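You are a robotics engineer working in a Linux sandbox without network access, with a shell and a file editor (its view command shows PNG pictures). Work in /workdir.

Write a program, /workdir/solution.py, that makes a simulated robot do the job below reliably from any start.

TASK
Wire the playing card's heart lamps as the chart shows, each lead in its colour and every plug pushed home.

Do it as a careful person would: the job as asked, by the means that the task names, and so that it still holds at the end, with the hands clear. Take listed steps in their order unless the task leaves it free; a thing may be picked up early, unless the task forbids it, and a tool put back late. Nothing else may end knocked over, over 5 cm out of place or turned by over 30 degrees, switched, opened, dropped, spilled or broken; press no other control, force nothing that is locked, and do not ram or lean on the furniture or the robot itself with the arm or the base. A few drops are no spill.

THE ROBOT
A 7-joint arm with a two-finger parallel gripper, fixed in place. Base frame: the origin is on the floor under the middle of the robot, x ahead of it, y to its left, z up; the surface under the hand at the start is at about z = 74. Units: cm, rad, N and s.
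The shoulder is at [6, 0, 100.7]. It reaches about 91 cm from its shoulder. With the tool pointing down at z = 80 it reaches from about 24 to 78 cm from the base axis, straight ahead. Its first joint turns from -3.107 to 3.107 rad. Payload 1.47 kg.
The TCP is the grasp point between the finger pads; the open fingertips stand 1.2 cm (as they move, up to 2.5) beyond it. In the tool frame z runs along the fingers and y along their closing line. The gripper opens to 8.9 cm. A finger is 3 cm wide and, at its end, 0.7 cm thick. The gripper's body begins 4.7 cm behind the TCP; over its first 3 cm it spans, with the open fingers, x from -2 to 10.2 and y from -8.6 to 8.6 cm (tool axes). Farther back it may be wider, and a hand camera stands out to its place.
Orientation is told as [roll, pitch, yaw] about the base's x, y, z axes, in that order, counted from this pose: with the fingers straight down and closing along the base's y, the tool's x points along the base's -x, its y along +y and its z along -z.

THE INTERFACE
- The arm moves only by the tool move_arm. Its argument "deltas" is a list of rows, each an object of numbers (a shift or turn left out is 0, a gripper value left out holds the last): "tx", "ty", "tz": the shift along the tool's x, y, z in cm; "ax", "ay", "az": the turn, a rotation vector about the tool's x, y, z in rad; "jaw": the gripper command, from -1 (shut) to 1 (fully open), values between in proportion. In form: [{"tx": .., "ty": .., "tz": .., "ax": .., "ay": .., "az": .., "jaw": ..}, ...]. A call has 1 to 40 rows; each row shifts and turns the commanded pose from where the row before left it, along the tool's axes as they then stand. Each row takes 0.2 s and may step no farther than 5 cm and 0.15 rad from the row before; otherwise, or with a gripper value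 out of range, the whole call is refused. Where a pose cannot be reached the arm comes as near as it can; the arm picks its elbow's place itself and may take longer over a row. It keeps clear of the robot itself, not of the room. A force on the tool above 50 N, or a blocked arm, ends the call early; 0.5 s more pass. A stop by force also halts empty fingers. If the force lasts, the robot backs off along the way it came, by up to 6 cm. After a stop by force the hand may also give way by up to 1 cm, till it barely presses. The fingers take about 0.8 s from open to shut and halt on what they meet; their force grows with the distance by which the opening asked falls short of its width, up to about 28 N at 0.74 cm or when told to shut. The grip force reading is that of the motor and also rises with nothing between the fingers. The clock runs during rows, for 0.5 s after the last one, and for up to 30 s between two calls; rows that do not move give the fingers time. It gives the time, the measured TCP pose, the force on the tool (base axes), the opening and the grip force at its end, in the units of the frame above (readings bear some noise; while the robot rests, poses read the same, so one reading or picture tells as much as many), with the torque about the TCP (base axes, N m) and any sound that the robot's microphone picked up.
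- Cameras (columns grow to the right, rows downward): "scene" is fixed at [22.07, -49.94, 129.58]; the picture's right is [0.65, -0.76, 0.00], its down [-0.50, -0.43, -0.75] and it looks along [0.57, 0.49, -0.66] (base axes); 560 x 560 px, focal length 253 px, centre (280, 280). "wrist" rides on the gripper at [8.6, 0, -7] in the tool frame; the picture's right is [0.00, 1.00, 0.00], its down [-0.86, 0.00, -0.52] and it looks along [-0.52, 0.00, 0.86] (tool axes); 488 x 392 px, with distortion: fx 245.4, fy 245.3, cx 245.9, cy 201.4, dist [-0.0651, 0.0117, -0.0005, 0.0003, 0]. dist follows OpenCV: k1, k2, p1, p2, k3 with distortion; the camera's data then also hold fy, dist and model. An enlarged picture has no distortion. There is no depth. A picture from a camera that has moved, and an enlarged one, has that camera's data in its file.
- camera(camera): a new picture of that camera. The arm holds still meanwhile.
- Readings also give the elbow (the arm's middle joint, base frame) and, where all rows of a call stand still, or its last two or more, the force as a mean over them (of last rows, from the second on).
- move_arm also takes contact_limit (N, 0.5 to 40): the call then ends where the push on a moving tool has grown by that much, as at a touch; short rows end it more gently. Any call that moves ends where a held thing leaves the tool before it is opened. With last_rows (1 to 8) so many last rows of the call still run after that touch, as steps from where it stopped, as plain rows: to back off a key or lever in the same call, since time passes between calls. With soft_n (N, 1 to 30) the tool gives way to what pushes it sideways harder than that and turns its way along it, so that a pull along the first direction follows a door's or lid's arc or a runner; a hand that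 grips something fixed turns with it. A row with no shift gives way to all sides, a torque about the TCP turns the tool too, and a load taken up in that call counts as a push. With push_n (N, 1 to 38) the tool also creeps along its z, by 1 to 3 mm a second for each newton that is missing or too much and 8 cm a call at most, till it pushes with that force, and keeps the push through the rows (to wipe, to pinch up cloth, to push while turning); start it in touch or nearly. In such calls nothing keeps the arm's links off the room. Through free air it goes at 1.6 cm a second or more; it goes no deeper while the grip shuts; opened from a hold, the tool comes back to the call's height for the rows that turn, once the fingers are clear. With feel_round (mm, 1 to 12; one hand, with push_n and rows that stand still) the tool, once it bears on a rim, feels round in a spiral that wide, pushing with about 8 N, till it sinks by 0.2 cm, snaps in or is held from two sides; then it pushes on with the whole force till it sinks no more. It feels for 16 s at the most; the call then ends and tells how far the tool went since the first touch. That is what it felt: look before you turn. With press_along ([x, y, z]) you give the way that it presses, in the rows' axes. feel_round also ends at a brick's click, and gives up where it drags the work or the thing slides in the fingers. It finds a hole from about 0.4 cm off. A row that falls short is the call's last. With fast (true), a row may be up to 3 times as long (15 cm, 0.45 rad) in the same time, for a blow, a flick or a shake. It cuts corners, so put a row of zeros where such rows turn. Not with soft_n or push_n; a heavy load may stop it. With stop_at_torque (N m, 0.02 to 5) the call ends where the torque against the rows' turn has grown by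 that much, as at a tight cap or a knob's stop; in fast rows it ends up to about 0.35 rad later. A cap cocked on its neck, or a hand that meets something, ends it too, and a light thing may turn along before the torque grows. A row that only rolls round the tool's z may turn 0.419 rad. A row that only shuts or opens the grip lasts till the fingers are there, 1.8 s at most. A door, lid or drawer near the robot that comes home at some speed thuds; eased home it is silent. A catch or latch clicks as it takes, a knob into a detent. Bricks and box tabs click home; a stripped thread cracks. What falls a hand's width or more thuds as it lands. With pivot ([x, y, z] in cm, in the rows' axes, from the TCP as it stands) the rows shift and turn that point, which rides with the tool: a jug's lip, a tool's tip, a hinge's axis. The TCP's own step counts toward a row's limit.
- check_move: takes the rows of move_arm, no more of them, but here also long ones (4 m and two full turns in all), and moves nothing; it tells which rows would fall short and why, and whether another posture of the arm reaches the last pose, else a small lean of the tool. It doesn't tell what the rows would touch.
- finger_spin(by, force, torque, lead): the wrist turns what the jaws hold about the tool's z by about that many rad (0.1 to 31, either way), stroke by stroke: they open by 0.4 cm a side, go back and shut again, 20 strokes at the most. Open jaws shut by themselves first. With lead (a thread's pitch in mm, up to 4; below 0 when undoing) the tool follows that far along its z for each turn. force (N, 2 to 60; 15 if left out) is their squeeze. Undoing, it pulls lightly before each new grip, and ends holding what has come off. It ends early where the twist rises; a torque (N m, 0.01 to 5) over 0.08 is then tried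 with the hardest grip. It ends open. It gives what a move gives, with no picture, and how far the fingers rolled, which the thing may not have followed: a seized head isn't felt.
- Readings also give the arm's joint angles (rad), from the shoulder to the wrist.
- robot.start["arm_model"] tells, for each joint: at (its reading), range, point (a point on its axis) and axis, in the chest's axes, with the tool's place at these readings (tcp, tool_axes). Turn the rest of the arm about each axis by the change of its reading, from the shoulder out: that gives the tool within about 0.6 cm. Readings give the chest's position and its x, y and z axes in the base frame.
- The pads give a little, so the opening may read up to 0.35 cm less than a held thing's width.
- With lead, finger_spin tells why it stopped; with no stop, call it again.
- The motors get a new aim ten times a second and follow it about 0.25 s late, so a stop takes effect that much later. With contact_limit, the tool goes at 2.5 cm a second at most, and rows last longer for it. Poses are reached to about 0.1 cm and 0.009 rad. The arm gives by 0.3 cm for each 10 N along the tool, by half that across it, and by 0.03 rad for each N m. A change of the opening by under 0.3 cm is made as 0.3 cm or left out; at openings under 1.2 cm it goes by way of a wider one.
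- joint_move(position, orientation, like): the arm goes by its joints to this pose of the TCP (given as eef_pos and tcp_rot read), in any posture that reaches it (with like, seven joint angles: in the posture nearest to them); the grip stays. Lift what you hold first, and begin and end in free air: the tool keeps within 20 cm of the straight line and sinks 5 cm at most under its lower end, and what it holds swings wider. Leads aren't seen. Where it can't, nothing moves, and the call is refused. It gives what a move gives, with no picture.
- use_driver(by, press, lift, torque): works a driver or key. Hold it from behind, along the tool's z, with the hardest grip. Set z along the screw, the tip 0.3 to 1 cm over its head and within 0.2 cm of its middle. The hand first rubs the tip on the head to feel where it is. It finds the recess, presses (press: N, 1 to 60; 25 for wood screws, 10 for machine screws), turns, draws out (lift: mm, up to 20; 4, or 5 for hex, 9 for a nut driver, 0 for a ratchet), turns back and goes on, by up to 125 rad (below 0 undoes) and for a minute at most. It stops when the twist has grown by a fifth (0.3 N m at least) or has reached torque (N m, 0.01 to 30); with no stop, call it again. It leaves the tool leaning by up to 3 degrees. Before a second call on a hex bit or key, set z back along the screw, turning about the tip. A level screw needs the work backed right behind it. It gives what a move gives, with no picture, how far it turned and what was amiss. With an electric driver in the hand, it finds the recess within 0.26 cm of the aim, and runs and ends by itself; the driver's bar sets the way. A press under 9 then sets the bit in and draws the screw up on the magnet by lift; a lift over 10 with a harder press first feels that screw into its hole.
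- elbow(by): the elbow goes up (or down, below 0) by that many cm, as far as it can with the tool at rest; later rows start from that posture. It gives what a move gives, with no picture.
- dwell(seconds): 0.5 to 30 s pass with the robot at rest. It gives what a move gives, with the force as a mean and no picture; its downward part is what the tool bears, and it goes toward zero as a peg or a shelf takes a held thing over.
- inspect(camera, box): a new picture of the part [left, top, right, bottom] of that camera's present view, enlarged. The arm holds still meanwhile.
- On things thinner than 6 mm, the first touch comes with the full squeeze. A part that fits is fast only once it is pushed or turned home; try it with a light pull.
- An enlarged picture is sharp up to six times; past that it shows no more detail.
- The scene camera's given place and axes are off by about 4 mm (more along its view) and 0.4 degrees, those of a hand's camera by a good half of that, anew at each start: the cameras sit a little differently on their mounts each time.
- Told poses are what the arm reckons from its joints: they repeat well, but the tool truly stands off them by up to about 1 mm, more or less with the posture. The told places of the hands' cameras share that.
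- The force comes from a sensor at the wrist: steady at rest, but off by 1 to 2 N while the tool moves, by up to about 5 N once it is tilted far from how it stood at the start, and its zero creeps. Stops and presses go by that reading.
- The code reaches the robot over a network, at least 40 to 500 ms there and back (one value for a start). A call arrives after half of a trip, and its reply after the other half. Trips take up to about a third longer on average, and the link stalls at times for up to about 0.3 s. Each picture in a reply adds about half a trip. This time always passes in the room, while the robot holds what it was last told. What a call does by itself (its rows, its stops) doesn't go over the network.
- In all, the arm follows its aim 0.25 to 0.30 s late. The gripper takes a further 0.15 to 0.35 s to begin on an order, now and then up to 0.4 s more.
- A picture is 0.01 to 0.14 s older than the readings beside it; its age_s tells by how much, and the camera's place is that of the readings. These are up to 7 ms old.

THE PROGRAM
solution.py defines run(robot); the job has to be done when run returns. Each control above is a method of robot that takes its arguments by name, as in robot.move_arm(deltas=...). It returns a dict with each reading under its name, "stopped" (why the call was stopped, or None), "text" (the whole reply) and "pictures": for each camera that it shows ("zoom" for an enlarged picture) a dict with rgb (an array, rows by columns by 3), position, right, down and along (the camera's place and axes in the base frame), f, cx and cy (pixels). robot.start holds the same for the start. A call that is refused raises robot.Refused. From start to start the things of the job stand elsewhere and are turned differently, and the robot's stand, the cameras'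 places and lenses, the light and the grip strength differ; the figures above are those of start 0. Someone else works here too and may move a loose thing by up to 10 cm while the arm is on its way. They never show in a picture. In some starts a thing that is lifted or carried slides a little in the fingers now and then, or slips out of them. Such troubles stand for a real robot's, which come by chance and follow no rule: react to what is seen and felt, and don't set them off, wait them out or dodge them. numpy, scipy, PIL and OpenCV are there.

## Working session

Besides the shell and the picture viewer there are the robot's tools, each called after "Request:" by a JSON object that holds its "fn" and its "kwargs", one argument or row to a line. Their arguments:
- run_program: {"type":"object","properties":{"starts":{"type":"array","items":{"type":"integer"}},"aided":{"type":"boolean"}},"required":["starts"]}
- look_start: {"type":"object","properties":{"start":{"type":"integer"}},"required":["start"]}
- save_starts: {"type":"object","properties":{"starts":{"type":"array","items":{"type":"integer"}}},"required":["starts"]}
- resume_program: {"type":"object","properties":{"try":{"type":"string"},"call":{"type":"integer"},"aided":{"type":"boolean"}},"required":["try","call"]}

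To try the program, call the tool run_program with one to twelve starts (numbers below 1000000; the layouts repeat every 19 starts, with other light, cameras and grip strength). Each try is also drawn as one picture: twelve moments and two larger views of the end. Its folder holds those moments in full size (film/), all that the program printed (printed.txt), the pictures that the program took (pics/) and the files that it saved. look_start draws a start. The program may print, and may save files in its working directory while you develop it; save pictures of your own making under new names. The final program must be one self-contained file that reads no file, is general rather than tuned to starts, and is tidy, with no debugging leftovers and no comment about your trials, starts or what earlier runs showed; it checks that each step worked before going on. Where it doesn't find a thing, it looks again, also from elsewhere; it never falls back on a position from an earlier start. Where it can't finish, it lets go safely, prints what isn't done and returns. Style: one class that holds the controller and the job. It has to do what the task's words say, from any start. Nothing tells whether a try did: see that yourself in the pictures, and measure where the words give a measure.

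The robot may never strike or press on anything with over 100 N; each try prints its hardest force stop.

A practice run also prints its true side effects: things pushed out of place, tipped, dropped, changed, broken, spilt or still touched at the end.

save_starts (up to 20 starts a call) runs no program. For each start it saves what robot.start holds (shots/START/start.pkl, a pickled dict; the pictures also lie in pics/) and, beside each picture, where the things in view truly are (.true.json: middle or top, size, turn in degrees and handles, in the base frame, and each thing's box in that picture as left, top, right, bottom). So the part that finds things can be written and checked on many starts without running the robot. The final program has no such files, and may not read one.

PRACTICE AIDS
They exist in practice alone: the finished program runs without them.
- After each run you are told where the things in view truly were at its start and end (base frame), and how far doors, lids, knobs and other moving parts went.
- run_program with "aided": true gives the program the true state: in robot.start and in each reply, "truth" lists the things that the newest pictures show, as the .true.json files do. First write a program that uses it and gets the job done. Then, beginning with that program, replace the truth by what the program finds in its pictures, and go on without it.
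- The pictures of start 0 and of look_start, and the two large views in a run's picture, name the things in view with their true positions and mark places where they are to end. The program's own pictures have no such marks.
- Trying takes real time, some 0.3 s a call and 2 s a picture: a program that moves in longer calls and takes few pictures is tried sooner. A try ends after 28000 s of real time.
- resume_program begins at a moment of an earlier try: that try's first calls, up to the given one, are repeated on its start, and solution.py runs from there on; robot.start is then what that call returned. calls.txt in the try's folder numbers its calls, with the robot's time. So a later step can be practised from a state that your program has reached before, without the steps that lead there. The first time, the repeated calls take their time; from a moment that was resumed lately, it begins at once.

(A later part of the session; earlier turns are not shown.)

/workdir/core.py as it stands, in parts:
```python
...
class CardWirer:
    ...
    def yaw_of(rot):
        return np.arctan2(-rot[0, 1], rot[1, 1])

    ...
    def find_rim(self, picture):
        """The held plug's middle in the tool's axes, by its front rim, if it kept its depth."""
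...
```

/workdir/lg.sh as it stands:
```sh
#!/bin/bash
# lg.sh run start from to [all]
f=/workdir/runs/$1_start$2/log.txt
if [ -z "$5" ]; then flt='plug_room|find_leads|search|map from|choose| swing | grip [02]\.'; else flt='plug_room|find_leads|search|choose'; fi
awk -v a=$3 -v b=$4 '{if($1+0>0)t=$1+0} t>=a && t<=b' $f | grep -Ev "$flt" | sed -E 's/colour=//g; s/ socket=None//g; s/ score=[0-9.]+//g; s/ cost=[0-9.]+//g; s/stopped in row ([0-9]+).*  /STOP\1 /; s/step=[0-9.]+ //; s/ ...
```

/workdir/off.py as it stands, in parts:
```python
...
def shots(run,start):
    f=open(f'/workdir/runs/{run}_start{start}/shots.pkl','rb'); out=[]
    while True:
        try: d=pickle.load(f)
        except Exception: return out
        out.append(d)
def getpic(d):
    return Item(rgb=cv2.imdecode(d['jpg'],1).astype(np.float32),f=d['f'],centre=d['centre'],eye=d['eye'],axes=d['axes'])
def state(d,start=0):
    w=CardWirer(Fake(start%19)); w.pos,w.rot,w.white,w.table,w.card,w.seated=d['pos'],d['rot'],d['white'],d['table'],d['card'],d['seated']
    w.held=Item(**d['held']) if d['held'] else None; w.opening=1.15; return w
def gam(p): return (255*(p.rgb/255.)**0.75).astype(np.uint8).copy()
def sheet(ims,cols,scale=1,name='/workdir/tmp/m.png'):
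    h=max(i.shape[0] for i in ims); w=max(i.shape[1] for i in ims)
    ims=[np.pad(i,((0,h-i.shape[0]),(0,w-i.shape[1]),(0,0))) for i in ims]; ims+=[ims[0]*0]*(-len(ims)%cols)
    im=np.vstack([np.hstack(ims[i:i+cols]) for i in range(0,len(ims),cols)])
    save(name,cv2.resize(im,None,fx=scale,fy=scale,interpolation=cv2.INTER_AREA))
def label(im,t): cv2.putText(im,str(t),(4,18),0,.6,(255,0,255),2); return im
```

```bash
cd /workdir && W=200 ./lg.sh 013 14 0 420 | head -120
```

```text
0 >find_card
2 grip 0 -> None @ [37.91,-9.9,108.34] F [-0.1,-0.1,0.0] o 0.0 j [0.79,2.2] #1
10 match_card (<pic 0>,<pic 1>,<pic 2>,<pic 3>) -> ([56.4,-1.71,0.0],0.86)
10 >calibrate
16 grip 4.00 -> None @ [36.02,-2.02,87.55] F [0.0,0.1,0.0] o 3.99 j [0,-0.06] #11
21 fit_fingers <pic 4> 3.99 -> ([-0.16,0.08,0.18],0.66)
27 move [36.0,-2.0,78.04] <rot 3.14 -0.00> limit=5 -> True @ [36.02,-1.99,77.96] F [0.3,0.2,-0.3] o 2.19 j [-0.01,-0.06] #18
32 move [36.02,-1.99,73.96] <rot -3.14 -0.00> limit=2.00 -> False @ [36.02,-1.95,76.56] F [-0.1,0.2,0.2] o 2.19 j [-0.01,-0.06] STOP16 #20
35 move [36.02,-1.99,73.96] <rot -3.14 -0.00> limit=2.00 -> False @ [36.02,-1.95,76.54] F [0.2,0.1,0.5] o 2.19 j [-0.01,-0.06] STOP2 #22
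37 move [36.02,-1.99,73.96] <rot -3.14 -0.00> limit=2.00 -> False @ [36.02,-1.95,76.54] F [0.2,0.2,0.2] o 2.19 j [-0.01,-0.06] STOP2 #24
39 move [36.02,-1.99,73.96] <rot -3.14 -0.00> limit=2.00 -> False @ [36.02,-1.95,76.54] F [0.1,0.0,0.4] o 2.19 j [-0.01,-0.06] STOP3 #26
42 move [36.02,-1.99,73.96] <rot -3.14 -0.00> limit=2.00 -> False @ [36.02,-1.95,76.54] F [0.0,0.1,0.3] o 2.19 j [-0.01,-0.06] STOP3 #28
43 touch [0,0,-1.0] 4 -> True @ [36.02,-1.95,76.54] F [0.1,0.2,0.2] o 2.19 j [-0.01,-0.06] #29
43 >find_card
48 move [36.02,-1.95,87.54] limit=10 -> True @ [36.02,-2.01,87.6] F [-0.2,0.2,-0.1] o 2.19 j [-0.01,-0.06] #30
49 grip 0 -> None @ [36.02,-2.01,87.59] F [-0.2,0.2,-0.1] o 0.0 j [-0.01,-0.06] #31
56 match_card (<pic 5>,<pic 6>,<pic 7>,<pic 8>) -> ([56.3,-1.76,0],0.85)
56 >connect green 2 OUT None 28.24
58 grip 0 -> None @ [51.21,-0.01,108.29] F [-0.3,0.3,0.2] o 0.0 j [0.0,0] #40
65 >drag {green pos=[76.5,25.42,74.4] yaw=-0.62 mate=[79.3,28.82,74.4] margin=28.04} 2 OUT
65 plan_drag {green pos=[76.5,25.42,74.4] yaw=-0.62 mate=[79.3,28.82,74.4] margin=28.04} 2 OUT -> ({point=[65.69,32.79,74.0] yaw=2.55 lean=0 length=10.50},[-18.0,0,0.0])
68 grip 1.90 -> None @ [51.15,28.24,108.29] F [0.2,0.4,0.2] o 1.89 j [0.02,0.99] #49
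70 find_cable <pic 13> {point=[65.67,32.75,74.2] yaw=2.50 lean=0 length=10.50} green -> None
74 move [65.67,32.75,78.54] <rot 2.51 -0.00> limit=5 -> True @ [65.69,32.76,78.55] F [0.0,0.0,-0.1] o 1.89 j [0.01,1.14] #52
74 find_cable <pic 14> {point=[65.67,32.75,74.4] yaw=2.50 lean=0 length=10.50} green -> None
76 move [65.67,32.75,77.34] <rot 2.51 -0.00> limit=4 -> True @ [65.66,32.76,77.36] F [-0.1,0.3,0.0] o 1.89 j [0.01,1.14] #54
81 move [65.66,32.76,76.06] <rot 2.51 -0.00> limit=3.50 -> False @ [65.7,32.82,76.53] F [-0.5,0.0,0.9] o 1.89 j [0.01,1.14] STOP13 #56
83 move [65.66,32.76,76.06] <rot 2.51 -0.00> limit=3.50 -> False @ [65.67,32.78,76.53] F [-0.4,-0.1,1.3] o 1.89 j [0.01,1.14] STOP5 #58
86 move [65.66,32.76,76.06] <rot 2.51 -0.00> limit=3.50 -> False @ [65.69,32.8,76.53] F [-0.3,-0.2,0.9] o 1.89 j [0.01,1.14] STOP4 #60
89 move [65.66,32.76,76.06] <rot 2.51 -0.00> limit=3.50 -> False @ [65.69,32.8,76.53] F [-0.3,0.1,1.0] o 1.89 j [0.01,1.14] STOP5 #62
91 move [65.66,32.76,76.06] <rot 2.51 -0.00> limit=3.50 -> False @ [65.71,32.81,76.53] F [-0.2,0.0,0.8] o 1.89 j [0.01,1.14] STOP4 #64
92 touch [0,0,-1.0] 1.30 force=3.50 -> True @ [65.71,32.81,76.53] F [0.0,0.1,0.6] o 1.89 j [0.01,1.14] #65
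94 grip 0 -> None @ [65.71,32.81,76.52] F [0.0,0.2,0.4] o 0.27 j [0.01,1.14] #66
96 move [65.71,32.81,78.12] limit=6 -> True @ [65.7,32.85,78.11] F [-0.2,0.5,-0.6] o 0.27 j [0.01,1.14] #67
103 move [47.7,32.85,78.11] limit=6 -> True @ [47.69,32.72,78.17] F [0.2,0.4,0.3] o 0.27 j [0.03,1.32] #68
103 >let_go
105 move [47.69,32.72,77.54] limit=4 -> True @ [47.69,32.73,77.57] F [-0.2,0.0,0.4] o 0.27 j [0.03,1.32] #69
109 move [47.69,32.73,76.17] <rot 2.51 -0.00> limit=2.00 -> False @ [47.69,32.75,76.54] F [-0.1,0.2,0.8] o 0.27 j [0.02,1.32] STOP14 #71
112 move [47.69,32.73,76.17] <rot 2.51 -0.00> limit=2.00 -> False @ [47.7,32.76,76.54] F [0.2,0.0,0.7] o 0.27 j [0.02,1.32] STOP3 #73
114 move [47.69,32.73,76.17] <rot 2.51 -0.00> limit=2.00 -> False @ [47.7,32.76,76.54] F [0.1,-0.1,0.8] o 0.27 j [0.02,1.32] STOP3 #75
116 move [47.69,32.73,76.17] <rot 2.51 -0.00> limit=2.00 -> False @ [47.7,32.76,76.54] F [-0.1,-0.1,0.8] o 0.27 j [0.02,1.32] STOP2 #77
118 move [47.69,32.73,76.17] <rot 2.51 -0.00> limit=2.00 -> False @ [47.7,32.77,76.54] F [0.1,0.0,0.8] o 0.27 j [0.02,1.32] STOP3 #79
120 touch [0,0,-1.0] 1.40 -> True @ [47.7,32.77,76.55] F [-0.1,-0.1,0.7] o 0.27 j [0.02,1.32] #80
126 move [47.7,32.77,87.54] limit=10 -> True @ [47.66,32.79,87.48] F [0.2,0.3,-0.1] o 2.19 j [0.03,1.31] #82
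128 grip 0 -> None @ [47.66,32.79,87.46] F [0.1,0.3,-0.2] o 0.0 j [0.03,1.31] #83
134 route {green pos=[59.6,27.84,74.4] yaw=-0.20 mate=[67.6,32.44,74.4] margin=15.85} 2 OUT -> (-2.44,1.10)
134 >pick {green pos=[59.6,27.84,74.4] yaw=-0.20 mate=[67.6,32.44,74.4] margin=15.85} -2.44 1.10
145 fit_plug (<pic 19>,<pic 20>) {green pos=[59.6,27.84,74.4] yaw=-0.20 mate=[67.6,32.44,74.4] margin=15.85} -> ([59.6,27.77,74.38,-0.23,-0.09],0.86)
149 move [59.24,27.86,78.26] <rot -0.23 -0.09> limit=5 -> True @ [59.23,27.89,78.24] F [0.0,-0.2,0.2] o 2.19 j [1.0,-1.99] #99
150 move [59.24,27.86,77.86] <rot -0.23 -0.09> limit=8 -> True @ [59.21,27.89,77.85] F [0.2,0.2,0.2] o 2.19 j [0.99,-1.99] #101
151 move [59.24,27.86,76.96] <rot -0.23 -0.09> limit=4 -> True @ [59.25,27.87,76.93] F [-0.1,0.1,0.3] o 2.19 j [0.98,-1.98] #102
154 move [59.25,27.87,75.96] <rot -0.24 -0.09> limit=2.00 -> False @ [59.28,27.9,76.67] F [0.0,-0.2,0.7] o 2.19 j [0.98,-1.98] STOP6 #104
157 move [59.25,27.87,75.96] <rot -0.24 -0.09> limit=2.00 -> False @ [59.29,27.91,76.67] F [-0.1,-0.1,0.8] o 2.19 j [0.98,-1.98] STOP3 #106
159 move [59.25,27.87,75.96] <rot -0.24 -0.09> limit=2.00 -> False @ [59.29,27.92,76.67] F [-0.1,-0.1,1.0] o 2.19 j [0.97,-1.98] STOP3 #108
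162 move [59.25,27.87,75.96] <rot -0.24 -0.09> limit=2.00 -> False @ [59.3,27.93,76.67] F [-0.2,-0.1,0.8] o 2.19 j [0.97,-1.98] STOP3 #110
164 move [59.25,27.87,75.96] <rot -0.24 -0.09> limit=2.00 -> False @ [59.29,27.89,76.67] F [0.0,-0.3,0.9] o 2.19 j [0.97,-1.98] STOP4 #112
165 touch [0,0,-1.0] 0.96 -> True @ [59.3,27.9,76.67] F [0.2,-0.5,0.5] o 2.19 j [0.97,-1.98] #113
167 grip 0 -> None @ [59.32,27.89,76.69] F [0.7,-0.3,0.9] o 1.17 j [0.98,-1.99] #114
167 find_rim <pic 22> -> [-0.51,0.17,2.27]
170 move [59.32,27.89,83.04] limit=10 -> True @ [59.23,27.86,82.98] F [0.8,0.2,-0.1] o 1.11 j [1.04,-2.02] #116
170 find_rim <pic 23> -> [-0.51,0.19,2.27]
170 >deliver 2 OUT None
190 move [36.3,-11.48,82.98] <rot -0.00 -0.00> limit=6 -> True @ [36.34,-11.4,82.99] F [0.4,-0.1,0.1] o 1.11 j [1.82,-2.75] #119
199 move [50.65,-17.96,82.98] <rot -0.00 -0.00> limit=6 -> True @ [50.6,-17.98,82.97] F [0.1,-0.2,0.0] o 1.11 j [1.39,-2.86] #121
199 >insert 2 OUT
202 move [50.69,-18.13,78.27] <rot -0.00 -0.00> limit=6 -> True @ [50.76,-18.12,78.34] F [0.2,-0.2,0.1] o 1.11 j [1.26,-2.83] #122
202 find_rim <pic 24> -> [-0.65,0.2,2.27]
202 find_pin <pic 24> -> 0.14
 held {green centre=[-0.65,0.2,2.27] rise=-0.35 tip=[-3.16,0.33,2.71] end=[59.61,27.78,74.38]}
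202 !insert the plug sits askew in the fingers
202 >recover 2 OUT None
202 >set_down [56.3,-17.96,76.0] None
204 move [50.76,-18.12,83.04] limit=10 -> True @ [50.72,-18.1,83.01] F [0.2,-0.2,0.2] o 1.11 j [1.38,-2.88] #124
210 move [42.51,-17.76,83.04] <rot -0.45 -0.00> limit=6 -> True @ [42.54,-17.76,83.02] F [0.2,-0.1,0.0] o 1.17 j [1.56,-2.49] #126
210 >let_go
214 move [42.54,-17.76,77.54] limit=4 -> True @ [42.56,-17.75,77.48] F [0.3,-0.3,0.2] o 1.11 j [1.32,-2.42] #127
218 move [42.56,-17.75,76.08] <rot -0.46 -0.00> limit=2.00 -> False @ [42.56,-17.74,76.75] F [0.4,0.0,0.4] o 1.11 j [1.29,-2.41] STOP11 #129
220 move [42.56,-17.75,76.08] <rot -0.46 -0.00> limit=2.00 -> False @ [42.56,-17.75,76.75] F [0.5,-0.2,0.6] o 1.11 j [1.29,-2.41] STOP3 #131
223 move [42.56,-17.75,76.08] <rot -0.46 -0.00> limit=2.00 -> False @ [42.56,-17.75,76.75] F [0.5,-0.5,0.6] o 1.11 j [1.29,-2.41] STOP2 #133
225 move [42.56,-17.75,76.08] <rot -0.46 -0.00> limit=2.00 -> False @ [42.56,-17.75,76.75] F [0.3,-0.4,0.6] o 1.11 j [1.29,-2.41] STOP2 #135
227 move [42.56,-17.75,76.08] <rot -0.46 -0.00> limit=2.00 -> False @ [42.56,-17.75,76.75] F [0.5,-0.2,0.5] o 1.11 j [1.29,-2.41] STOP2 #137
228 touch [0,0,-1.0] 1.40 -> True @ [42.56,-17.74,76.75] F [0.3,0.0,0.6] o 1.11 j [1.29,-2.41] #138
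235 move [42.56,-17.74,87.54] limit=10 -> True @ [42.5,-17.75,87.58] F [0.0,0.0,0.4] o 2.25 j [1.72,-2.53] #140
237 grip 0 -> None @ [42.5,-17.75,87.55] F [0.1,-0.1,0.2] o 0.0 j [1.72,-2.53] #142
246 >drag {green pos=[72.3,40.9,74.4] yaw=0.20 mate=[70.8,44.8,74.4] margin=40.94} 2 OUT
246 plan_drag {green pos=[72.3,40.9,74.4] yaw=0.20 mate=[70.8,44.8,74.4] margin=40.94} 2 OUT -> ({point=[51.54,36.18,74.0] yaw=2.25 lean=0 length=19.50},[-15.29,-4.73,0.0])
249 grip 1.90 -> None @ [51.13,27.81,108.25] F [0.5,0.0,0.4] o 1.89 j [0.04,0.97] #151
251 find_cable <pic 29> {point=[51.61,36.25,74.2] yaw=2.20 lean=0 length=19.50} green -> None
255 move [51.61,36.25,78.54] <rot 2.21 -0.00> limit=5 -> True @ [51.56,36.19,78.51] F [0.3,-0.5,0.3] o 1.89 j [0,1.6] #154
255 find_cable <pic 30> {point=[51.61,36.25,74.4] yaw=2.05 lean=0 length=19.50} green -> None
257 move [51.61,36.25,77.34] <rot 2.06 -0.00> limit=4 -> True @ [51.59,36.24,77.4] F [0.4,-0.3,0.5] o 1.89 j [-0.03,1.74] #156
261 move [51.59,36.24,76.1] <rot 2.06 -0.00> limit=3.50 -> False @ [51.64,36.27,76.63] F [0.5,0.0,1.0] o 1.89 j [-0.03,1.74] STOP11 #158
264 move [51.59,36.24,76.1] <rot 2.06 -0.00> limit=3.50 -> False @ [51.58,36.22,76.53] F [0.3,0.0,0.8] o 1.89 j [-0.03,1.74] STOP4 #160
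266 move [51.59,36.24,76.1] <rot 2.06 -0.00> limit=3.50 -> False @ [51.61,36.23,76.53] F [0.0,-0.2,0.9] o 1.89 j [-0.03,1.74] STOP4 #162
269 move [51.59,36.24,76.1] <rot 2.06 -0.00> limit=3.50 -> False @ [51.63,36.25,76.53] F [0.1,-0.3,0.8] o 1.89 j [-0.03,1.74] STOP4 #164
272 move [51.59,36.24,76.1] <rot 2.06 -0.00> limit=3.50 -> False @ [51.58,36.22,76.53] F [0.2,-0.2,0.9] o 1.89 j [-0.03,1.74] STOP4 #166
273 touch [0,0,-1.0] 1.30 force=3.50 -> True @ [51.59,36.23,76.53] F [0.1,0.0,0.6] o 1.89 j [-0.03,1.74] #167
274 grip 0 -> None @ [51.59,36.24,76.54] F [-0.1,0.1,0.3] o 0.33 j [-0.03,1.74] #168
276 move [51.59,36.24,78.14] limit=6 -> True @ [51.57,36.21,78.09] F [0.1,-0.3,0.6] o 0.33 j [-0.03,1.74] #169
283 move [36.28,31.48,78.09] limit=6 -> True @ [36.27,31.53,78.18] F [0.7,0.1,0.5] o 0.33 j [-0.01,1.88] #170
283 >let_go
284 move [36.27,31.53,77.54] limit=4 -> True @ [36.27,31.44,77.59] F [0.5,0.1,0.8] o 0.33 j [-0.01,1.88] #171
289 move [36.27,31.44,76.19] <rot 2.06 -0.00> limit=2.00 -> False @ [36.27,31.47,76.56] F [0.4,-0.1,1.2] o 0.27 j [-0.01,1.88] STOP14 #173
291 move [36.27,31.44,76.19] <rot 2.06 -0.00> limit=2.00 -> False @ [36.28,31.47,76.56] F [0.2,-0.1,1.4] o 0.27 j [-0.01,1.88] STOP2 #175
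292 touch [0,0,-1.0] 1.40 -> True @ [36.28,31.47,76.56] F [0.3,-0.3,1.3] o 0.27 j [-0.01,1.88] #176
298 move [36.28,31.47,87.54] limit=10 -> True @ [36.26,31.43,87.52] F [0.4,-0.4,0.4] o 2.19 j [0.0,1.89] #178
300 grip 0 -> None @ [36.26,31.43,87.51] F [0.4,-0.4,0.5] o 0.0 j [0.0,1.89] #179
306 route {green pos=[55.4,34.82,74.4] yaw=0.52 mate=[53.9,41.52,74.4] margin=40.88} 2 OUT -> (3.23,0.00)
306 >pick {green pos=[55.4,34.82,74.4] yaw=0.52 mate=[53.9,41.52,74.4] margin=40.88} 3.23 0.00
316 fit_plug (<pic 35>,<pic 36>) {green pos=[55.4,34.82,74.4] yaw=0.52 mate=[53.9,41.52,74.4] margin=40.88} -> ([55.4,34.85,74.35,0.6,-0.08],0.86)
320 move [55.08,34.63,78.23] <rot 0.60 -0.08> limit=5 -> True @ [55.11,34.69,78.21] F [0.6,-0.2,0.3] o 2.19 j [-0.63,2.86] #195
321 move [55.07,34.63,77.83] <rot 0.60 -0.08> limit=8 -> True @ [55.07,34.61,77.82] F [0.6,-0.3,0.4] o 2.19 j [-0.62,2.85] #197
322 move [55.07,34.63,76.93] <rot 0.60 -0.08> limit=4 -> True @ [55.08,34.57,76.94] F [0.6,0.1,0.5] o 2.19 j [-0.62,2.84] #198
325 move [55.08,34.57,75.93] <rot 0.60 -0.09> limit=2.00 -> False @ [55.1,34.6,76.63] F [0.4,-0.5,0.9] o 2.19 j [-0.61,2.84] STOP6 #200
328 move [55.08,34.57,75.93] <rot 0.60 -0.09> limit=2.00 -> False @ [55.11,34.6,76.63] F [0.3,-0.6,0.8] o 2.19 j [-0.61,2.84] STOP3 #202
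330 move [55.08,34.57,75.93] <rot 0.60 -0.09> limit=2.00 -> False @ [55.12,34.6,76.63] F [0.3,-0.6,0.8] o 2.19 j [-0.61,2.84] STOP3 #204
333 move [55.08,34.57,75.93] <rot 0.60 -0.09> limit=2.00 -> False @ [55.13,34.61,76.63] F [0.5,-0.6,0.9] o 2.19 j [-0.61,2.84] STOP3 #206
335 move [55.08,34.57,75.93] <rot 0.60 -0.09> limit=2.00 -> False @ [55.15,34.62,76.63] F [0.5,-0.7,0.8] o 2.19 j [-0.61,2.84] STOP3 #208
336 touch [0,0,-1.0] 1.00 -> True @ [55.15,34.62,76.63] F [0.5,-0.6,0.6] o 2.19 j [-0.61,2.84] #209
338 grip 0 -> None @ [55.15,34.62,76.64] F [0.7,-0.4,0.3] o 1.17 j [-0.61,2.85] #210
```

```bash
cd /workdir && for r in 008 009 010; do echo == $r; cut -c1-420 runs/${r}_start0/printed.txt | head -30; done; head -30 ex8.py | cut -c1-200
```

```text
== 008
STOP stopped in row 15: the force on the tool changed by as much as was asked; the commanded pose now lies on the row's line, as far along as the tool got
0 0.5 [52.53  5.73 78.77] -> [53.37, 5.72, 78.76] [-1.5, -0.2, -0.1] 26.6
[53.37, 5.73, 78.77] [-4.2, -0.4, 0.5] [0.05, 0.02, 0.01] None []
[53.38, 5.74, 78.74] [-6.8, -0.2, 1.6] [0.05, 0.05, 0.02] None []
[53.39, 5.75, 78.74] [-7.6, -1.2, 1.0] [0.07, 0.08, -0.01] None []
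[53.39, 5.74, 78.74] [-8.7, -0.3, 1.5] [0.07, 0.11, 0.01] None []
[53.41, 5.74, 78.73] [-11.4, -0.2, 2.7] [0.04, 0.11, 0.01] None []
[53.42, 5.73, 78.68] [-13.8, 0.1, 3.8] [0.03, 0.17, 0.01] None []
[53.42, 5.75, 78.6] [-15.1, -0.6, 4.3] [0.01, 0.19, -0.01] None []
[53.43, 5.75, 78.6] [-18.1, -1.1, 5.3] [0.06, 0.21, 0.0] None []
[53.44, 5.75, 78.61] [-21.4, -0.8, 6.9] [0.0, 0.22, -0.01] None []
[53.47, 5.75, 78.55] [-23.2, -0.7, 6.6] [0.01, 0.25, 0.0] None []
[53.5, 5.71, 78.51] [-23.4, -0.8, 6.1] [0.02, 0.22, -0.01] None []
[53.57, 5.75, 78.42] [-23.9, -0.7, 5.4] [0.03, 0.32, 0.0] None []
[53.59, 5.75, 78.4] [-24.3, -0.5, 5.5] [0.0, 0.34, 0.0] None []
[53.62, 5.73, 78.33] [-25.9, -0.4, 5.3] [0.01, 0.33, 0.0] None []
[53.62, 5.73, 78.33] [-25.8, -0.5, 5.5] [0.02, 0.34, 0.0] None
[53.62, 5.73, 78.32] [-23.8, -0.5, 4.0] [0.02, 0.31, 0.0] None
[53.62, 5.73, 78.32] [-21.1, -0.5, 2.1] [0.02, 0.29, 0.0] None
[53.62, 5.73, 78.32] [-20.7, -0.3, 2.2] [-0.01, 0.34, 0.0] None
[53.61, 5.73, 78.31] [-18.0, -0.4, 0.8] [0.01, 0.31, 0.0] None
[53.61, 5.73, 78.31] [-16.1, 0.3, 0.0] [0.03, 0.31, 0.02] None
[53.61, 5.73, 78.31] [-14.9, -0.3, -0.7] [-0.01, 0.28, 0.0] None
[53.61, 5.73, 78.31] [-13.0, 0.4, -1.6] [0.01, 0.28, 0.02] None
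== 009
STOP stopped in row 14: the force on the tool changed by as much as was asked; the commanded pose now lies on the row's line, as far along as the tool got
0.3 0 [52.51  5.92 78.1 ] -> [53.35, 5.94, 78.07] [-0.7, 0.0, -0.3] 26.4
STOP stopped in row 13: the force on the tool changed by as much as was asked; the commanded pose now lies on the row's line, as far along as the tool got
0.2 0 [52.49  5.92 78.08] -> [53.35, 5.88, 78.06] [-0.5, -0.3, -0.4] 31.6
STOP stopped in row 13: the force on the tool changed by as much as was asked; the commanded pose now lies on the row's line, as far along as the tool got
0 0.2 [52.52  5.68 78.27] -> [53.34, 5.7, 78.27] [-1.0, -0.1, -0.3] 38.5
STOP stopped in row 14: the force on the tool changed by as much as was asked; the commanded pose now lies on the row's line, as far along as the tool got
0 -0.2 [52.52  5.71 77.92] -> [53.41, 5.68, 77.88] [0.1, 0.0, -0.1] 43.9
STOP stopped in row 15: the force on the tool changed by as much as was asked; the commanded pose now lies on the row's line, as far along as the tool got
0.12 0 [52.49  5.81 78.11] -> [53.43, 5.79, 78.1] [-0.4, -0.4, -0.8] 51.2
STOP stopped in row 16: the force on the tool changed by as much as was asked; the commanded pose now lies on the row's line, as far along as the tool got
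0 0 [52.6   5.76 78.16] -> [53.63, 5.67, 78.02] [-0.4, -0.4, -0.8] 58.6
[53.56, 5.7, 78.05] [-2.2, -1.8, -1.8] [0.03, 0.07, -0.03] None []
[53.68, 5.69, 78.04] [-2.6, -1.5, -1.4] [-0.03, 0.09, -0.04] None []
[53.72, 5.69, 78.04] [-3.8, -1.5, -0.4] [-0.04, 0.11, -0.04] None []
[53.85, 5.72, 78.05] [-5.0, -1.8, -0.4] [0.0, 0.11, -0.04] None []
[54.08, 5.7, 78.04] [-3.1, -1.5, -1.3] [0.01, 0.08, -0.03] None []
[54.11, 5.7, 78.04] [-4.8, -1.5, -0.7] [-0.03, 0.08, -0.03] None []
[54.12, 5.7, 78.04] [-5.3, -1.5, -0.3] [-0.04, 0.1, -0.03] None []
[54.2, 5.7, 78.07] [-7.4, -1.3, 0.5] [-0.06, 0.09, -0.03] None []
[54.26, 5.71, 78.05] [-9.8, -1.3, 2.0] [-0.04, 0.12, -0.03] None []
[54.28, 5.71, 78.05] [-10.6, -1.2, 2.6] [-0.07, 0.14, -0.02] None []
[54.33, 5.71, 78.07] [-12.6, -1.3, 3.4] [-0.03, 0.15, -0.02] None []
[54.34, 5.71, 78.07] [-13.5, -1.0, 3.5] [-0.08, 0.13, -0.02] None []
[54.76, 5.68, 78.05] [-7.9, -1.0, 0.9] [-0.03, 0.13, -0.02] None []
[54.77, 5.68, 78.06] [-11.0, -1.5, 2.7] [-0.01, 0.11, -0.01] None []
[54.77, 5.68, 78.05] [-8.2, -1.5, 1.0] [-0.03, 0.08, -0.02] None
[54.77, 5.68, 78.05] [-8.3, -1.7, 1.2] [0.01, 0.07, -0.01] None
[54.76, 5.68, 78.05] [-5.2, -1.7, -0.4] [0.02, 0.05, -0.02] None
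[54.76, 5.68, 78.05] [-5.0, -1.5, -0.3] [-0.01, 0.08, -0.02] None
== 010
[53.09  5.87 78.19] 21.3
clock: 25.5
eef_pos: [54.88, 5.7, 78.11]
tcp_rot: [-0.009, 0.063, -0.005]
force: [-0.6, -0.3, -0.4]
mean force: [-8.61, -1.67, 1.64]
ft_torque: [-0.01, -0.06, 0.01]
opening: 1.15
gripper_force: 27.9
joint angles: [0.073, 0.398, 0.044, 2.091, -0.026, 0.717, -3.0]
elbow: [22.1, 1.4, 125.71]
joints allow a turn about the tool's z of: [6.283, -0.698]
the tool went since the first touch: [1.13, 0.0, 0.07]
chest position: [-0.01, 0.01, 100.7]
chest axes: [[1.0, 0.0, 0.0], [0.0, 1.0, 0.0], [0.0, 0.0, 1.0]]
heard: snap
stopped in row 3: it sank and bears again, or is held from two sides; the commanded
[54.88, 5.7, 78.11] [-0.7, -0.2, 0.0]
[54.87, 5.7, 78.1] [2.7, 0.0, -1.8] None
[54.87, 5.7, 78.1] [5.9, -0.2, -3.5] None
[54.84, 5.7, 78.09] [8.7, -0.1, -4.9] None
[54.84  5.7  78.09]
clock: 47.9
eef_pos: [69.44, 9.39, 78.64]
tcp_rot: [0.002, -0.002, 0.0]
force: [-0.1, -0.3, 0.1]
mean force: [-7.01, -0.6, 1.25]
ft_torque: [0.04, -0.02, 0.02]
opening: 0.0
gripper_force: 20.8
def solve(k,p,R,q,hold):
    q=np.array(q,float); free=[i for i in range(7) if i!=hold]
    for it in range(60):
        pp,RR,J,_=k.fk(q); J=J[:,free]
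        e=np.r_[p-pp,Rot.from_matrix(R@RR.T).as_rotvec()*30]
        if np.linalg.norm(e)<0.01: return q
        dq=J.T@np.linalg.solve(J@J.T+0.5*np.eye(6),e); q[free]+=dq*min(1,0.3/np.abs(dq).max())
    return None
def posture(k,p,R):
    az=np.arctan2(p[1],p[0]-6); yaw=np.arctan2(-R[0,1],R[1,1])
    q=solve(k,p,R,[az,0.4,0,1.5,0,1.2,np.pi+az-yaw],2)
    if q is None: return None
    q[6]=(q[6]+np.pi)%(2*np.pi)-np.pi
    return q
def eyepose(eye,th):
    R=Rot.from_euler('y',-th).as_matrix()@rpy2R([0,0,np.pi])
    return np.array(eye)-R@[8.6,0,-7],R
def run(robot):
    c=Ctl(robot); k=Kin(robot.start)
    c.jaw(4.0)
    c.pic('fing',[146,190,346,350]); c.pic('fing0')
    c.jaw(0)
    def at(eye,th):
        p,R=eyepose(eye,th); q=posture(k,p,R)
        c.jm(p,R2rpy(R),[float(v) for v in q]); open("log.txt","a").write(str((np.round(q,2),c.o["joint angles"],c.o["clock"]))+"\n")
    for nm,y,ths in (('L',30,(0,0.63)),('C',0,(0.63,0)),('R',-30,(0,0.63))):
        for th in ths:
            at((54,y,119),th)
            c.pic(f'{nm}{th}a',[0,0,280,225]); c.pic(f'{nm}{th}b',[208,0,488,225])
        if nm=='C':
```

```bash
cd /workdir && cat pv.py; python3 pv.py 013 14 3 0.8 19 20 21 22 23 24
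```

```text
# pv.py run start cols scale n...
from off import *
S=shots(sys.argv[1],sys.argv[2]); sheet([label(gam(getpic(S[int(n)])),n) for n in sys.argv[5:]],int(sys.argv[3]),float(sys.argv[4]))
```

View /workdir/tmp/m.png

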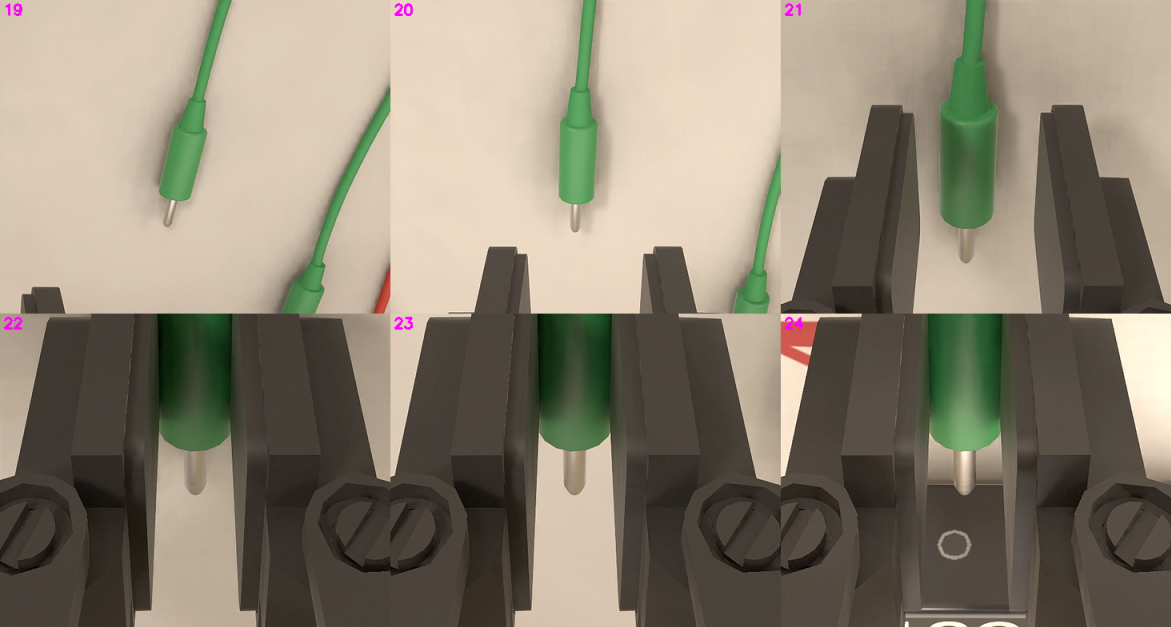

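```bash
cd /workdir && cat > t8.py <<'EOF'
from off import *
ims=[]
for st in (0,5,14):
    S=shots('013',st)
    idx=[i for i,d in enumerate(S) if d['held']]
    print(st,idx)
    for i in idx[::1 if st!=14 else 2]:
        p=getpic(S[i]); ims.append(label(gam(p)[100:392,150:340].copy(),f'{st}:{i}'))
sheet(ims[:24],8,1.0)
print(p.rgb.shape,p.f)
EOF
python3 t8.py
```

```text
0 []
5 [23, 24, 25, 26, 27, 28, 29, 30, 31, 32]
14 [22, 23, 24, 38, 39, 47, 48, 49, 50, 51, 52, 53, 54, 55, 63, 64, 72, 73, 74, 75, 76, 77, 78, 79, 80, 81, 82, 83, 84, 85, 86, 94, 95, 96, 97, 98, 99, 100, 101, 102, 103, 104, 105]
(392, 488, 3) 1067.5
```

View /workdir/tmp/m.png

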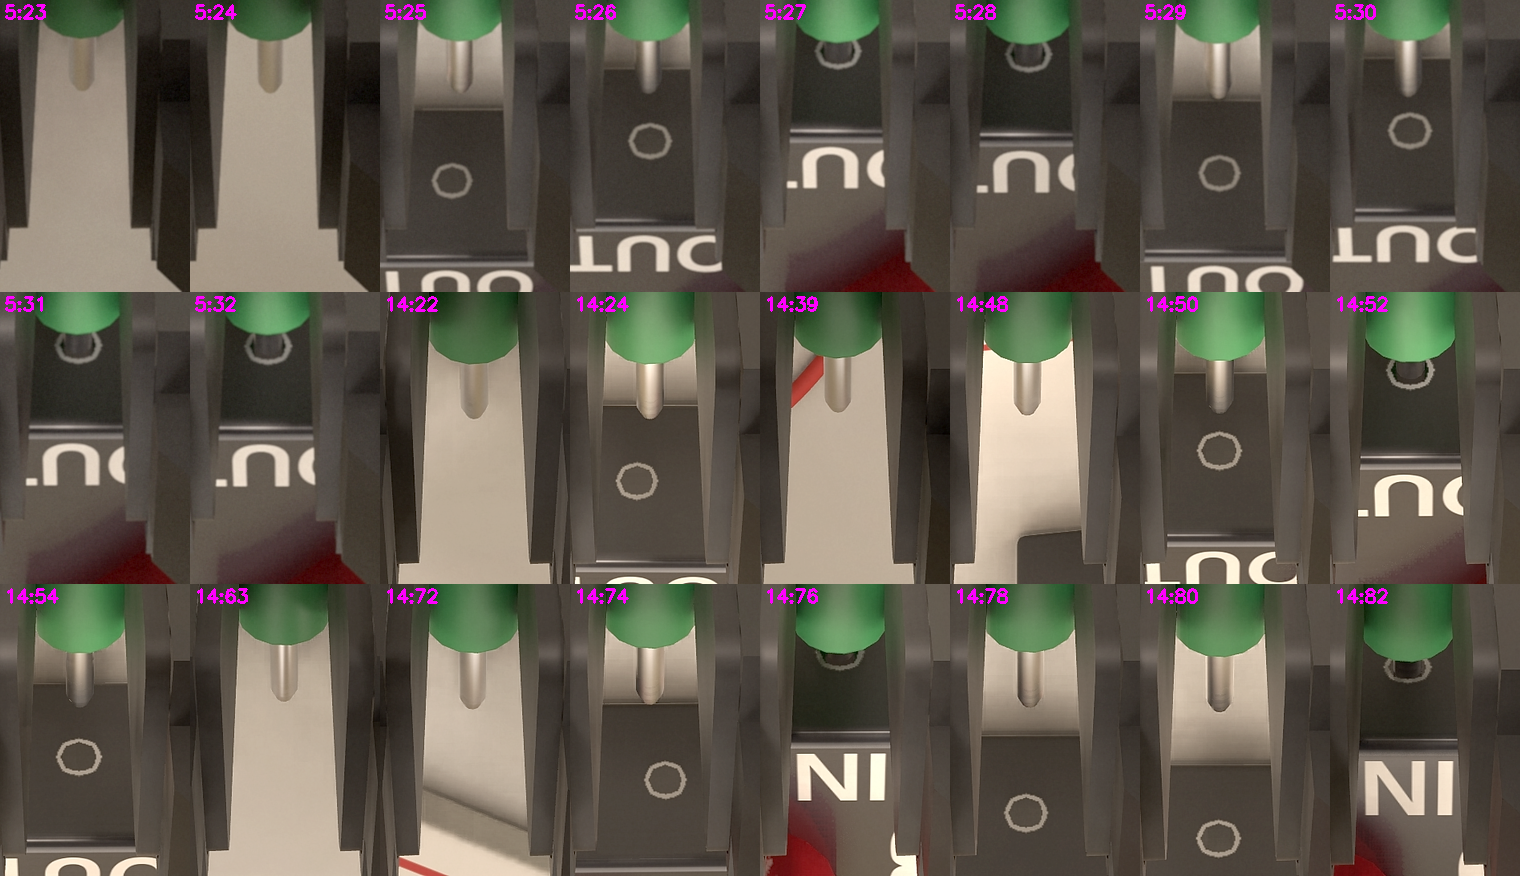

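```bash
cd /workdir && W=190 ./lg.sh 013 14 338 1020 | grep -E "insert|push_home|find_pin|held|find_ring|find_rim|limit=(6|1[0-9]|2[0-9])[.0-9]* rest|fit_plug|SNAP|>pick" | sed -E 's/\{green pos[^}]*\}//; s/ end=.*//; s/ j \[[^]]*\]//' | head -90
```

```text
338 find_rim <pic 38> -> [-0.53,0.19,2.25]
341 find_rim <pic 39> -> [-0.52,0.18,2.25]
414 >pick  3.16 0.00
425 fit_plug (<pic 44>,<pic 45>)  -> ([42.91,-6.98,74.29,-0.13,-0.08],0.86)
445 find_rim <pic 47> -> [-0.6,0.21,2.36]
449 find_rim <pic 48> -> [-0.59,0.16,2.36]
456 >insert 2 OUT
459 find_rim <pic 49> -> [-0.65,0.17,2.36]
459 find_pin <pic 49> -> 0.11
 held {green centre=[-0.65,0.17,2.36] rise=0.00 tip=[-3.45,0.17,2.36]
459 find_ring <pic 49> [56.3,-17.96,76.0] green -> [56.3,-18.06,75.88]
478 find_ring <pic 50> [56.58,-18.06,75.6] green -> [56.58,-18.06,75.66]
478 >push_home [56.58,-18.06,75.66]
485 move [53.93,-18.22,77.98] <rot -0.01 0.00> limit=6 rest=2 -> True @ [53.58,-18.21,77.89] F [-4.3,0.0,-1.4] o 1.17 #292
488 move [56.08,-18.21,77.89] <rot -0.01 0.00> limit=12.10 rest=2 -> False @ [53.88,-18.21,77.9] F [0.5,-0.3,-2.3] o 1.11 STOP7 #294
493 find_rim <pic 51> -> [-0.69,0.19,2.36]
498 move [56.36,-18.22,77.87] <rot -0.01 0.00> limit=24.10 rest=2 -> False @ [53.92,-18.24,77.86] F [-0.1,0.4,0.3] o 1.11 STOP11 #302
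499 find_rim <pic 52> -> [-0.66,0.2,2.36]
499 push_home -> False
503 find_rim <pic 53> -> [-0.64,0.16,2.36]
503 find_pin <pic 53> -> 0.13
 held {green centre=[-0.64,0.16,2.36] rise=0.08 tip=[-3.49,0.16,2.23]
521 find_ring <pic 54> [56.61,-18.06,75.63] green -> [56.61,-18.08,75.61]
521 >push_home [56.61,-18.08,75.61]
530 move [54.2,-18.22,78.16] <rot -0.00 -0.09> limit=6 rest=2 -> False @ [53.78,-18.25,78.1] F [-0.9,0.1,0.1] o 1.11 STOP13 #328
534 move [56.27,-18.25,78.1] <rot -0.00 -0.09> limit=15.40 rest=2 -> False @ [54.67,-18.24,78.11] F [6.0,-1.2,-2.7] o 1.11 stopped in row 12: the force on the tool changed b SN
539 find_rim <pic 55> -> [-1.29,0.15,2.36]
539 push_home -> True
565 >pick  2.26 -1.02
577 fit_plug (<pic 60>,<pic 61>)  -> ([41.87,14.49,74.42,1.27,-0.12],0.86)
598 find_rim <pic 63> -> [-0.58,0.12,2.23]
601 find_rim <pic 64> -> [-0.58,0.1,2.23]
644 >pick  2.76 -1.02
656 fit_plug (<pic 69>,<pic 70>)  -> ([45.25,6.11,74.34,0.53,-0.1],0.86)
677 find_rim <pic 72> -> [-0.63,0.18,2.28]
680 find_rim <pic 73> -> [-0.66,0.15,2.28]
688 >insert 3 IN
691 find_rim <pic 74> -> [-0.55,0.18,2.28]
691 find_pin <pic 74> -> 0.14
 held {green centre=[-0.55,0.18,2.28] rise=0.05 tip=[-3.38,0.14,2.2]
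691 find_ring <pic 74> [56.3,14.44,76.0] green -> [56.3,14.56,75.78]
700 find_ring <pic 75> [56.45,14.56,75.63] green -> [56.45,14.56,75.65]
700 >push_home [56.45,14.56,75.65]
706 move [54.02,14.4,78.07] <rot -0.00 -0.05> limit=6 rest=2 -> False @ [53.63,14.36,77.95] F [-0.5,-0.3,0.3] o 1.17 STOP13 #449
710 move [56.12,14.36,77.95] <rot -0.00 -0.05> limit=15.60 rest=2 -> False @ [54.13,14.38,77.98] F [0.7,0.4,-0.1] o 1.17 STOP10 #451
711 find_rim <pic 76> -> [-0.47,0.18,2.28]
715 move [56.61,14.39,77.95] <rot -0.00 -0.05> limit=23.60 rest=2 -> False @ [54.23,14.35,77.96] F [0.8,0.8,-0.3] o 1.17 STOP10 #455
717 find_rim <pic 77> -> [-0.56,0.22,2.28]
717 push_home -> False
721 find_rim <pic 78> -> [-0.46,0.18,2.28]
721 find_pin <pic 78> -> 0.36
 held {green centre=[-0.46,0.18,2.28] rise=0.15 tip=[-3.33,0.16,2.07]
739 find_ring <pic 79> [56.39,14.56,75.71] green -> [56.39,14.54,75.65]
739 >push_home [56.39,14.54,75.65]
746 move [54.13,14.37,78.1] <rot 0.00 -0.15> limit=6 rest=2 -> False @ [53.46,14.33,78.11] F [0.4,0.1,0.0] o 1.17 STOP9 #481
746 push_home -> False
748 find_rim <pic 80> -> [-0.36,0.19,2.28]
748 find_pin <pic 80> -> 0.50
 held {green centre=[-0.36,0.19,2.28] rise=0.18 tip=[-3.25,0.18,2.02]
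758 find_ring <pic 81> [56.31,14.54,75.73] green -> [56.31,14.54,75.71]
758 >push_home [56.31,14.54,75.79]
764 move [54.28,14.31,78.34] <rot 0.00 -0.18> limit=6 rest=2 -> False @ [53.95,14.36,78.32] F [1.2,0.3,0.5] o 1.17 STOP12 #494
768 move [56.45,14.36,78.32] <rot 0.00 -0.18> limit=17.90 rest=2 -> False @ [54.17,14.38,78.3] F [0.9,0.3,0.0] o 1.17 STOP9 #496
773 find_rim <pic 82> -> [-0.38,0.16,2.28]
777 move [56.67,14.38,78.3] <rot 0.00 -0.18> limit=23.70 rest=2 -> False @ [54.45,14.39,78.14] F [0.4,0.1,0.3] o 1.17 STOP12 #504
783 find_rim <pic 83> -> [-0.45,0.17,2.28]
783 push_home -> False
785 find_rim <pic 84> -> [-0.38,0.21,2.28]
785 find_pin <pic 84> -> 0.45
 held {green centre=[-0.38,0.21,2.28] rise=0.26 tip=[-3.29,0.2,1.9]
803 find_ring <pic 85> [56.36,14.54,75.66] green -> [56.36,14.54,75.68]
803 >push_home [56.36,14.54,75.6]
808 move [54.48,14.3,78.27] <rot 0.00 -0.27> limit=6 rest=2 -> False @ [53.76,14.34,78.28] F [0.5,-0.3,0.9] o 1.17 STOP8 #529
808 push_home -> False
810 find_rim <pic 86> -> [-0.38,0.19,2.28]
810 find_pin <pic 86> -> 0.49
 held {green centre=[-0.38,0.19,2.28] rise=0.28 tip=[-3.29,0.17,1.87]
810 !insert the plug did not go in
848 >pick  -3.04 0.00
860 fit_plug (<pic 91>,<pic 92>)  -> ([42.92,3.44,74.34,-0.01,-0.09],0.85)
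881 find_rim <pic 94> -> [-0.59,0.18,2.26]
885 find_rim <pic 95> -> [-0.59,0.21,2.26]
892 >insert 3 IN
896 find_rim <pic 96> -> [-0.63,0.17,2.26]
896 find_pin <pic 96> -> 0.14
 held {green centre=[-0.63,0.17,2.26] rise=0.03 tip=[-3.45,0.14,2.2]
896 find_ring <pic 96> [56.3,14.44,76.0] green -> [56.3,14.52,75.78]
904 find_ring <pic 97> [56.44,14.52,75.64] green -> [56.44,14.52,75.64]
904 >push_home [56.44,14.52,75.64]
910 move [53.86,14.39,77.98] <rot -0.00 -0.04> limit=6 rest=2 -> False @ [53.49,14.37,77.91] F [-1.0,-0.7,1.2] o 1.11 STOP13 #590
```

```bash
cd /workdir && cat > t8.py <<'EOF'
from off import *
for st in (5,14):
    S=shots('013',st)
    idx=[i for i,d in enumerate(S) if d['held']]
    for i in idx[::2]:
        d=S[i]; p=getpic(d); w=state(d,st)
        e=w.rot.T@(p.eye-w.pos); A=p.axes@w.rot
        p.eye=w.pos+w.rot@w.EYE
        w.held.centre=np.array([-0.55,0,1.94]); w.held.rise=0
        try: c=w.find_rim(p)
        except Exception as x: c=np.zeros(3)
        print(st,i,np.round(w.pos,1),'yaw %.2f'%w.yaw_of(w.rot),np.round(e,2),np.round(A[2],4),np.round(A[0],4),np.round(c,2))
EOF
python3 t8.py
```

```text
5 23 [67.  20.  76.7] yaw 0.38 [ 8.6   0.21 -7.37] [-0.5182 -0.0019  0.8553] [-0.0013  1.      0.0015] [ 0.33 -0.16  1.94]
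5 25 [ 50.5 -23.1  78.3] yaw -0.00 [ 8.58  0.24 -7.38] [-0.5169 -0.0023  0.856 ] [-0.0015  1.      0.0019] [ 0.35 -0.17  1.94]
5 27 [ 53.9 -23.2  77.9] yaw 0.00 [ 8.57  0.22 -7.36] [-0.5179 -0.0009  0.8555] [-1.1e-03  1.0e+00  4.0e-04] [ 0.27 -0.15  1.94]
5 29 [ 51.1 -23.3  78. ] yaw 0.00 [ 8.59  0.21 -7.37] [-5.170e-01 -7.000e-04  8.561e-01] [-8.e-04  1.e+00  3.e-04] [ 0.31 -0.14  1.94]
5 31 [ 53.9 -23.3  77.8] yaw -0.00 [ 8.6   0.23 -7.4 ] [-0.5181 -0.001   0.8553] [-1.1e-03  1.0e+00  5.0e-04] [ 0.22 -0.15  1.94]
14 22 [59.3 27.9 76.7] yaw -0.24 [ 8.45  0.16 -6.77] [-5.176e-01  8.000e-04  8.556e-01] [ 5.e-04  1.e+00 -7.e-04] [-0.24  0.02  1.94]
14 24 [ 50.8 -18.1  78.3] yaw 0.01 [ 8.42  0.17 -6.84] [-0.5179  0.0016  0.8554] [ 8.0e-04  1.0e+00 -1.3e-03] [-0.25  0.03  1.94]
14 39 [55.1 34.6 83. ] yaw 0.60 [ 8.35  0.17 -6.79] [-5.179e-01  5.000e-04  8.554e-01] [ 0.e+00  1.e+00 -5.e-04] [-0.14  0.01  1.94]
14 48 [42.6 -7.  83. ] yaw -0.14 [ 8.42  0.14 -6.78] [-0.5173  0.0011  0.8558] [-3.0e-04  1.0e+00 -1.5e-03] [-0.17  0.01  1.94]
14 50 [ 52.  -18.2  78. ] yaw 0.00 [ 8.41  0.16 -6.81] [-5.163e-01  5.000e-04  8.564e-01] [-0.e+00  1.e+00 -6.e-04] [-0.17  0.01  1.94]
14 52 [ 53.9 -18.2  77.8] yaw -0.00 [ 8.43  0.18 -6.8 ] [-0.5168  0.0012  0.8562] [ 3.0e-04  1.0e+00 -1.3e-03] [-0.22  0.02  1.94]
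14 54 [ 52.3 -18.2  78.2] yaw -0.00 [ 8.4   0.12 -6.78] [-0.5172  0.0014  0.8558] [ 1.4e-03  1.0e+00 -7.0e-04] [-0.2   0.03  1.94]
14 63 [41.8 14.2 76.7] yaw 1.28 [ 8.32  0.12 -6.84] [-0.5179 -0.      0.8554] [-6.e-04  1.e+00 -3.e-04] [-0.14  0.    1.94]
14 72 [45.   6.  76.7] yaw 0.54 [ 8.36  0.16 -6.79] [-0.5191  0.0014  0.8547] [ 8.0e-04  1.0e+00 -1.1e-03] [-0.22  0.02  1.94]
14 74 [50.6 14.2 78.3] yaw -0.00 [ 8.45  0.16 -6.82] [-0.5177  0.0014  0.8555] [-1.0e-04  1.0e+00 -1.7e-03] [-0.19  0.02  1.94]
14 76 [54.1 14.4 78. ] yaw -0.00 [ 8.42  0.17 -6.79] [-5.158e-01  4.000e-04  8.567e-01] [ 0.e+00  1.e+00 -5.e-04] [-0.2   0.01  1.94]
14 78 [50.9 14.4 78. ] yaw 0.00 [ 8.41  0.15 -6.8 ] [-0.5168  0.0015  0.8561] [ 3.0e-04  1.0e+00 -1.6e-03] [-0.15  0.02  1.94]
14 80 [51.1 14.4 78.2] yaw 0.00 [ 8.41  0.16 -6.81] [-0.5166  0.0019  0.8562] [ 6.e-04  1.e+00 -2.e-03] [-0.15  0.03  1.94]
14 82 [54.2 14.4 78.3] yaw 0.00 [ 8.42  0.15 -6.8 ] [-5.179e-01  1.000e-04  8.554e-01] [3.e-04 1.e+00 2.e-04] [-0.22  0.01  1.94]
14 84 [51.2 14.3 78.3] yaw 0.00 [ 8.43  0.19 -6.81] [-0.5169  0.001   0.856 ] [ 4.e-04  1.e+00 -1.e-03] [-0.21  0.02  1.94]
14 86 [51.4 14.3 78.3] yaw 0.00 [ 8.38  0.16 -6.81] [-0.5173  0.0018  0.8558] [ 5.0e-04  1.0e+00 -1.7e-03] [-0.22  0.03  1.94]
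14 95 [42.6  3.4 83.1] yaw 0.00 [ 8.42  0.19 -6.82] [-5.170e-01  7.000e-04  8.559e-01] [ 2.e-04  1.e+00 -8.e-04] [-0.24  0.01  1.94]
14 97 [52.  14.4 78. ] yaw 0.00 [ 8.42  0.15 -6.79] [-5.163e-01  2.000e-04  8.564e-01] [-7.e-04  1.e+00 -6.e-04] [-0.24  0.    1.94]
14 99 [54.  14.4 77.9] yaw -0.00 [ 8.43  0.19 -6.8 ] [-5.170e-01  3.000e-04  8.559e-01] [ 0.e+00  1.e+00 -4.e-04] [-0.33  0.    1.94]
14 101 [52.2 14.4 78.2] yaw 0.00 [ 8.41  0.17 -6.82] [-5.168e-01  2.000e-04  8.561e-01] [-3.e-04  1.e+00 -5.e-04] [-0.27  0.01  1.94]
14 103 [52.3 14.4 78.3] yaw 0.00 [ 8.41  0.17 -6.82] [-5.176e-01  8.000e-04  8.557e-01] [ 1.e-04  1.e+00 -1.e-03] [-0.28  0.01  1.94]
14 105 [54.8 14.4 78. ] yaw 0.01 [ 8.41  0.16 -6.81] [-5.177e-01  1.000e-04  8.556e-01] [ 1.e-04  1.e+00 -1.e-04] [-1.01 -0.    1.94]
```

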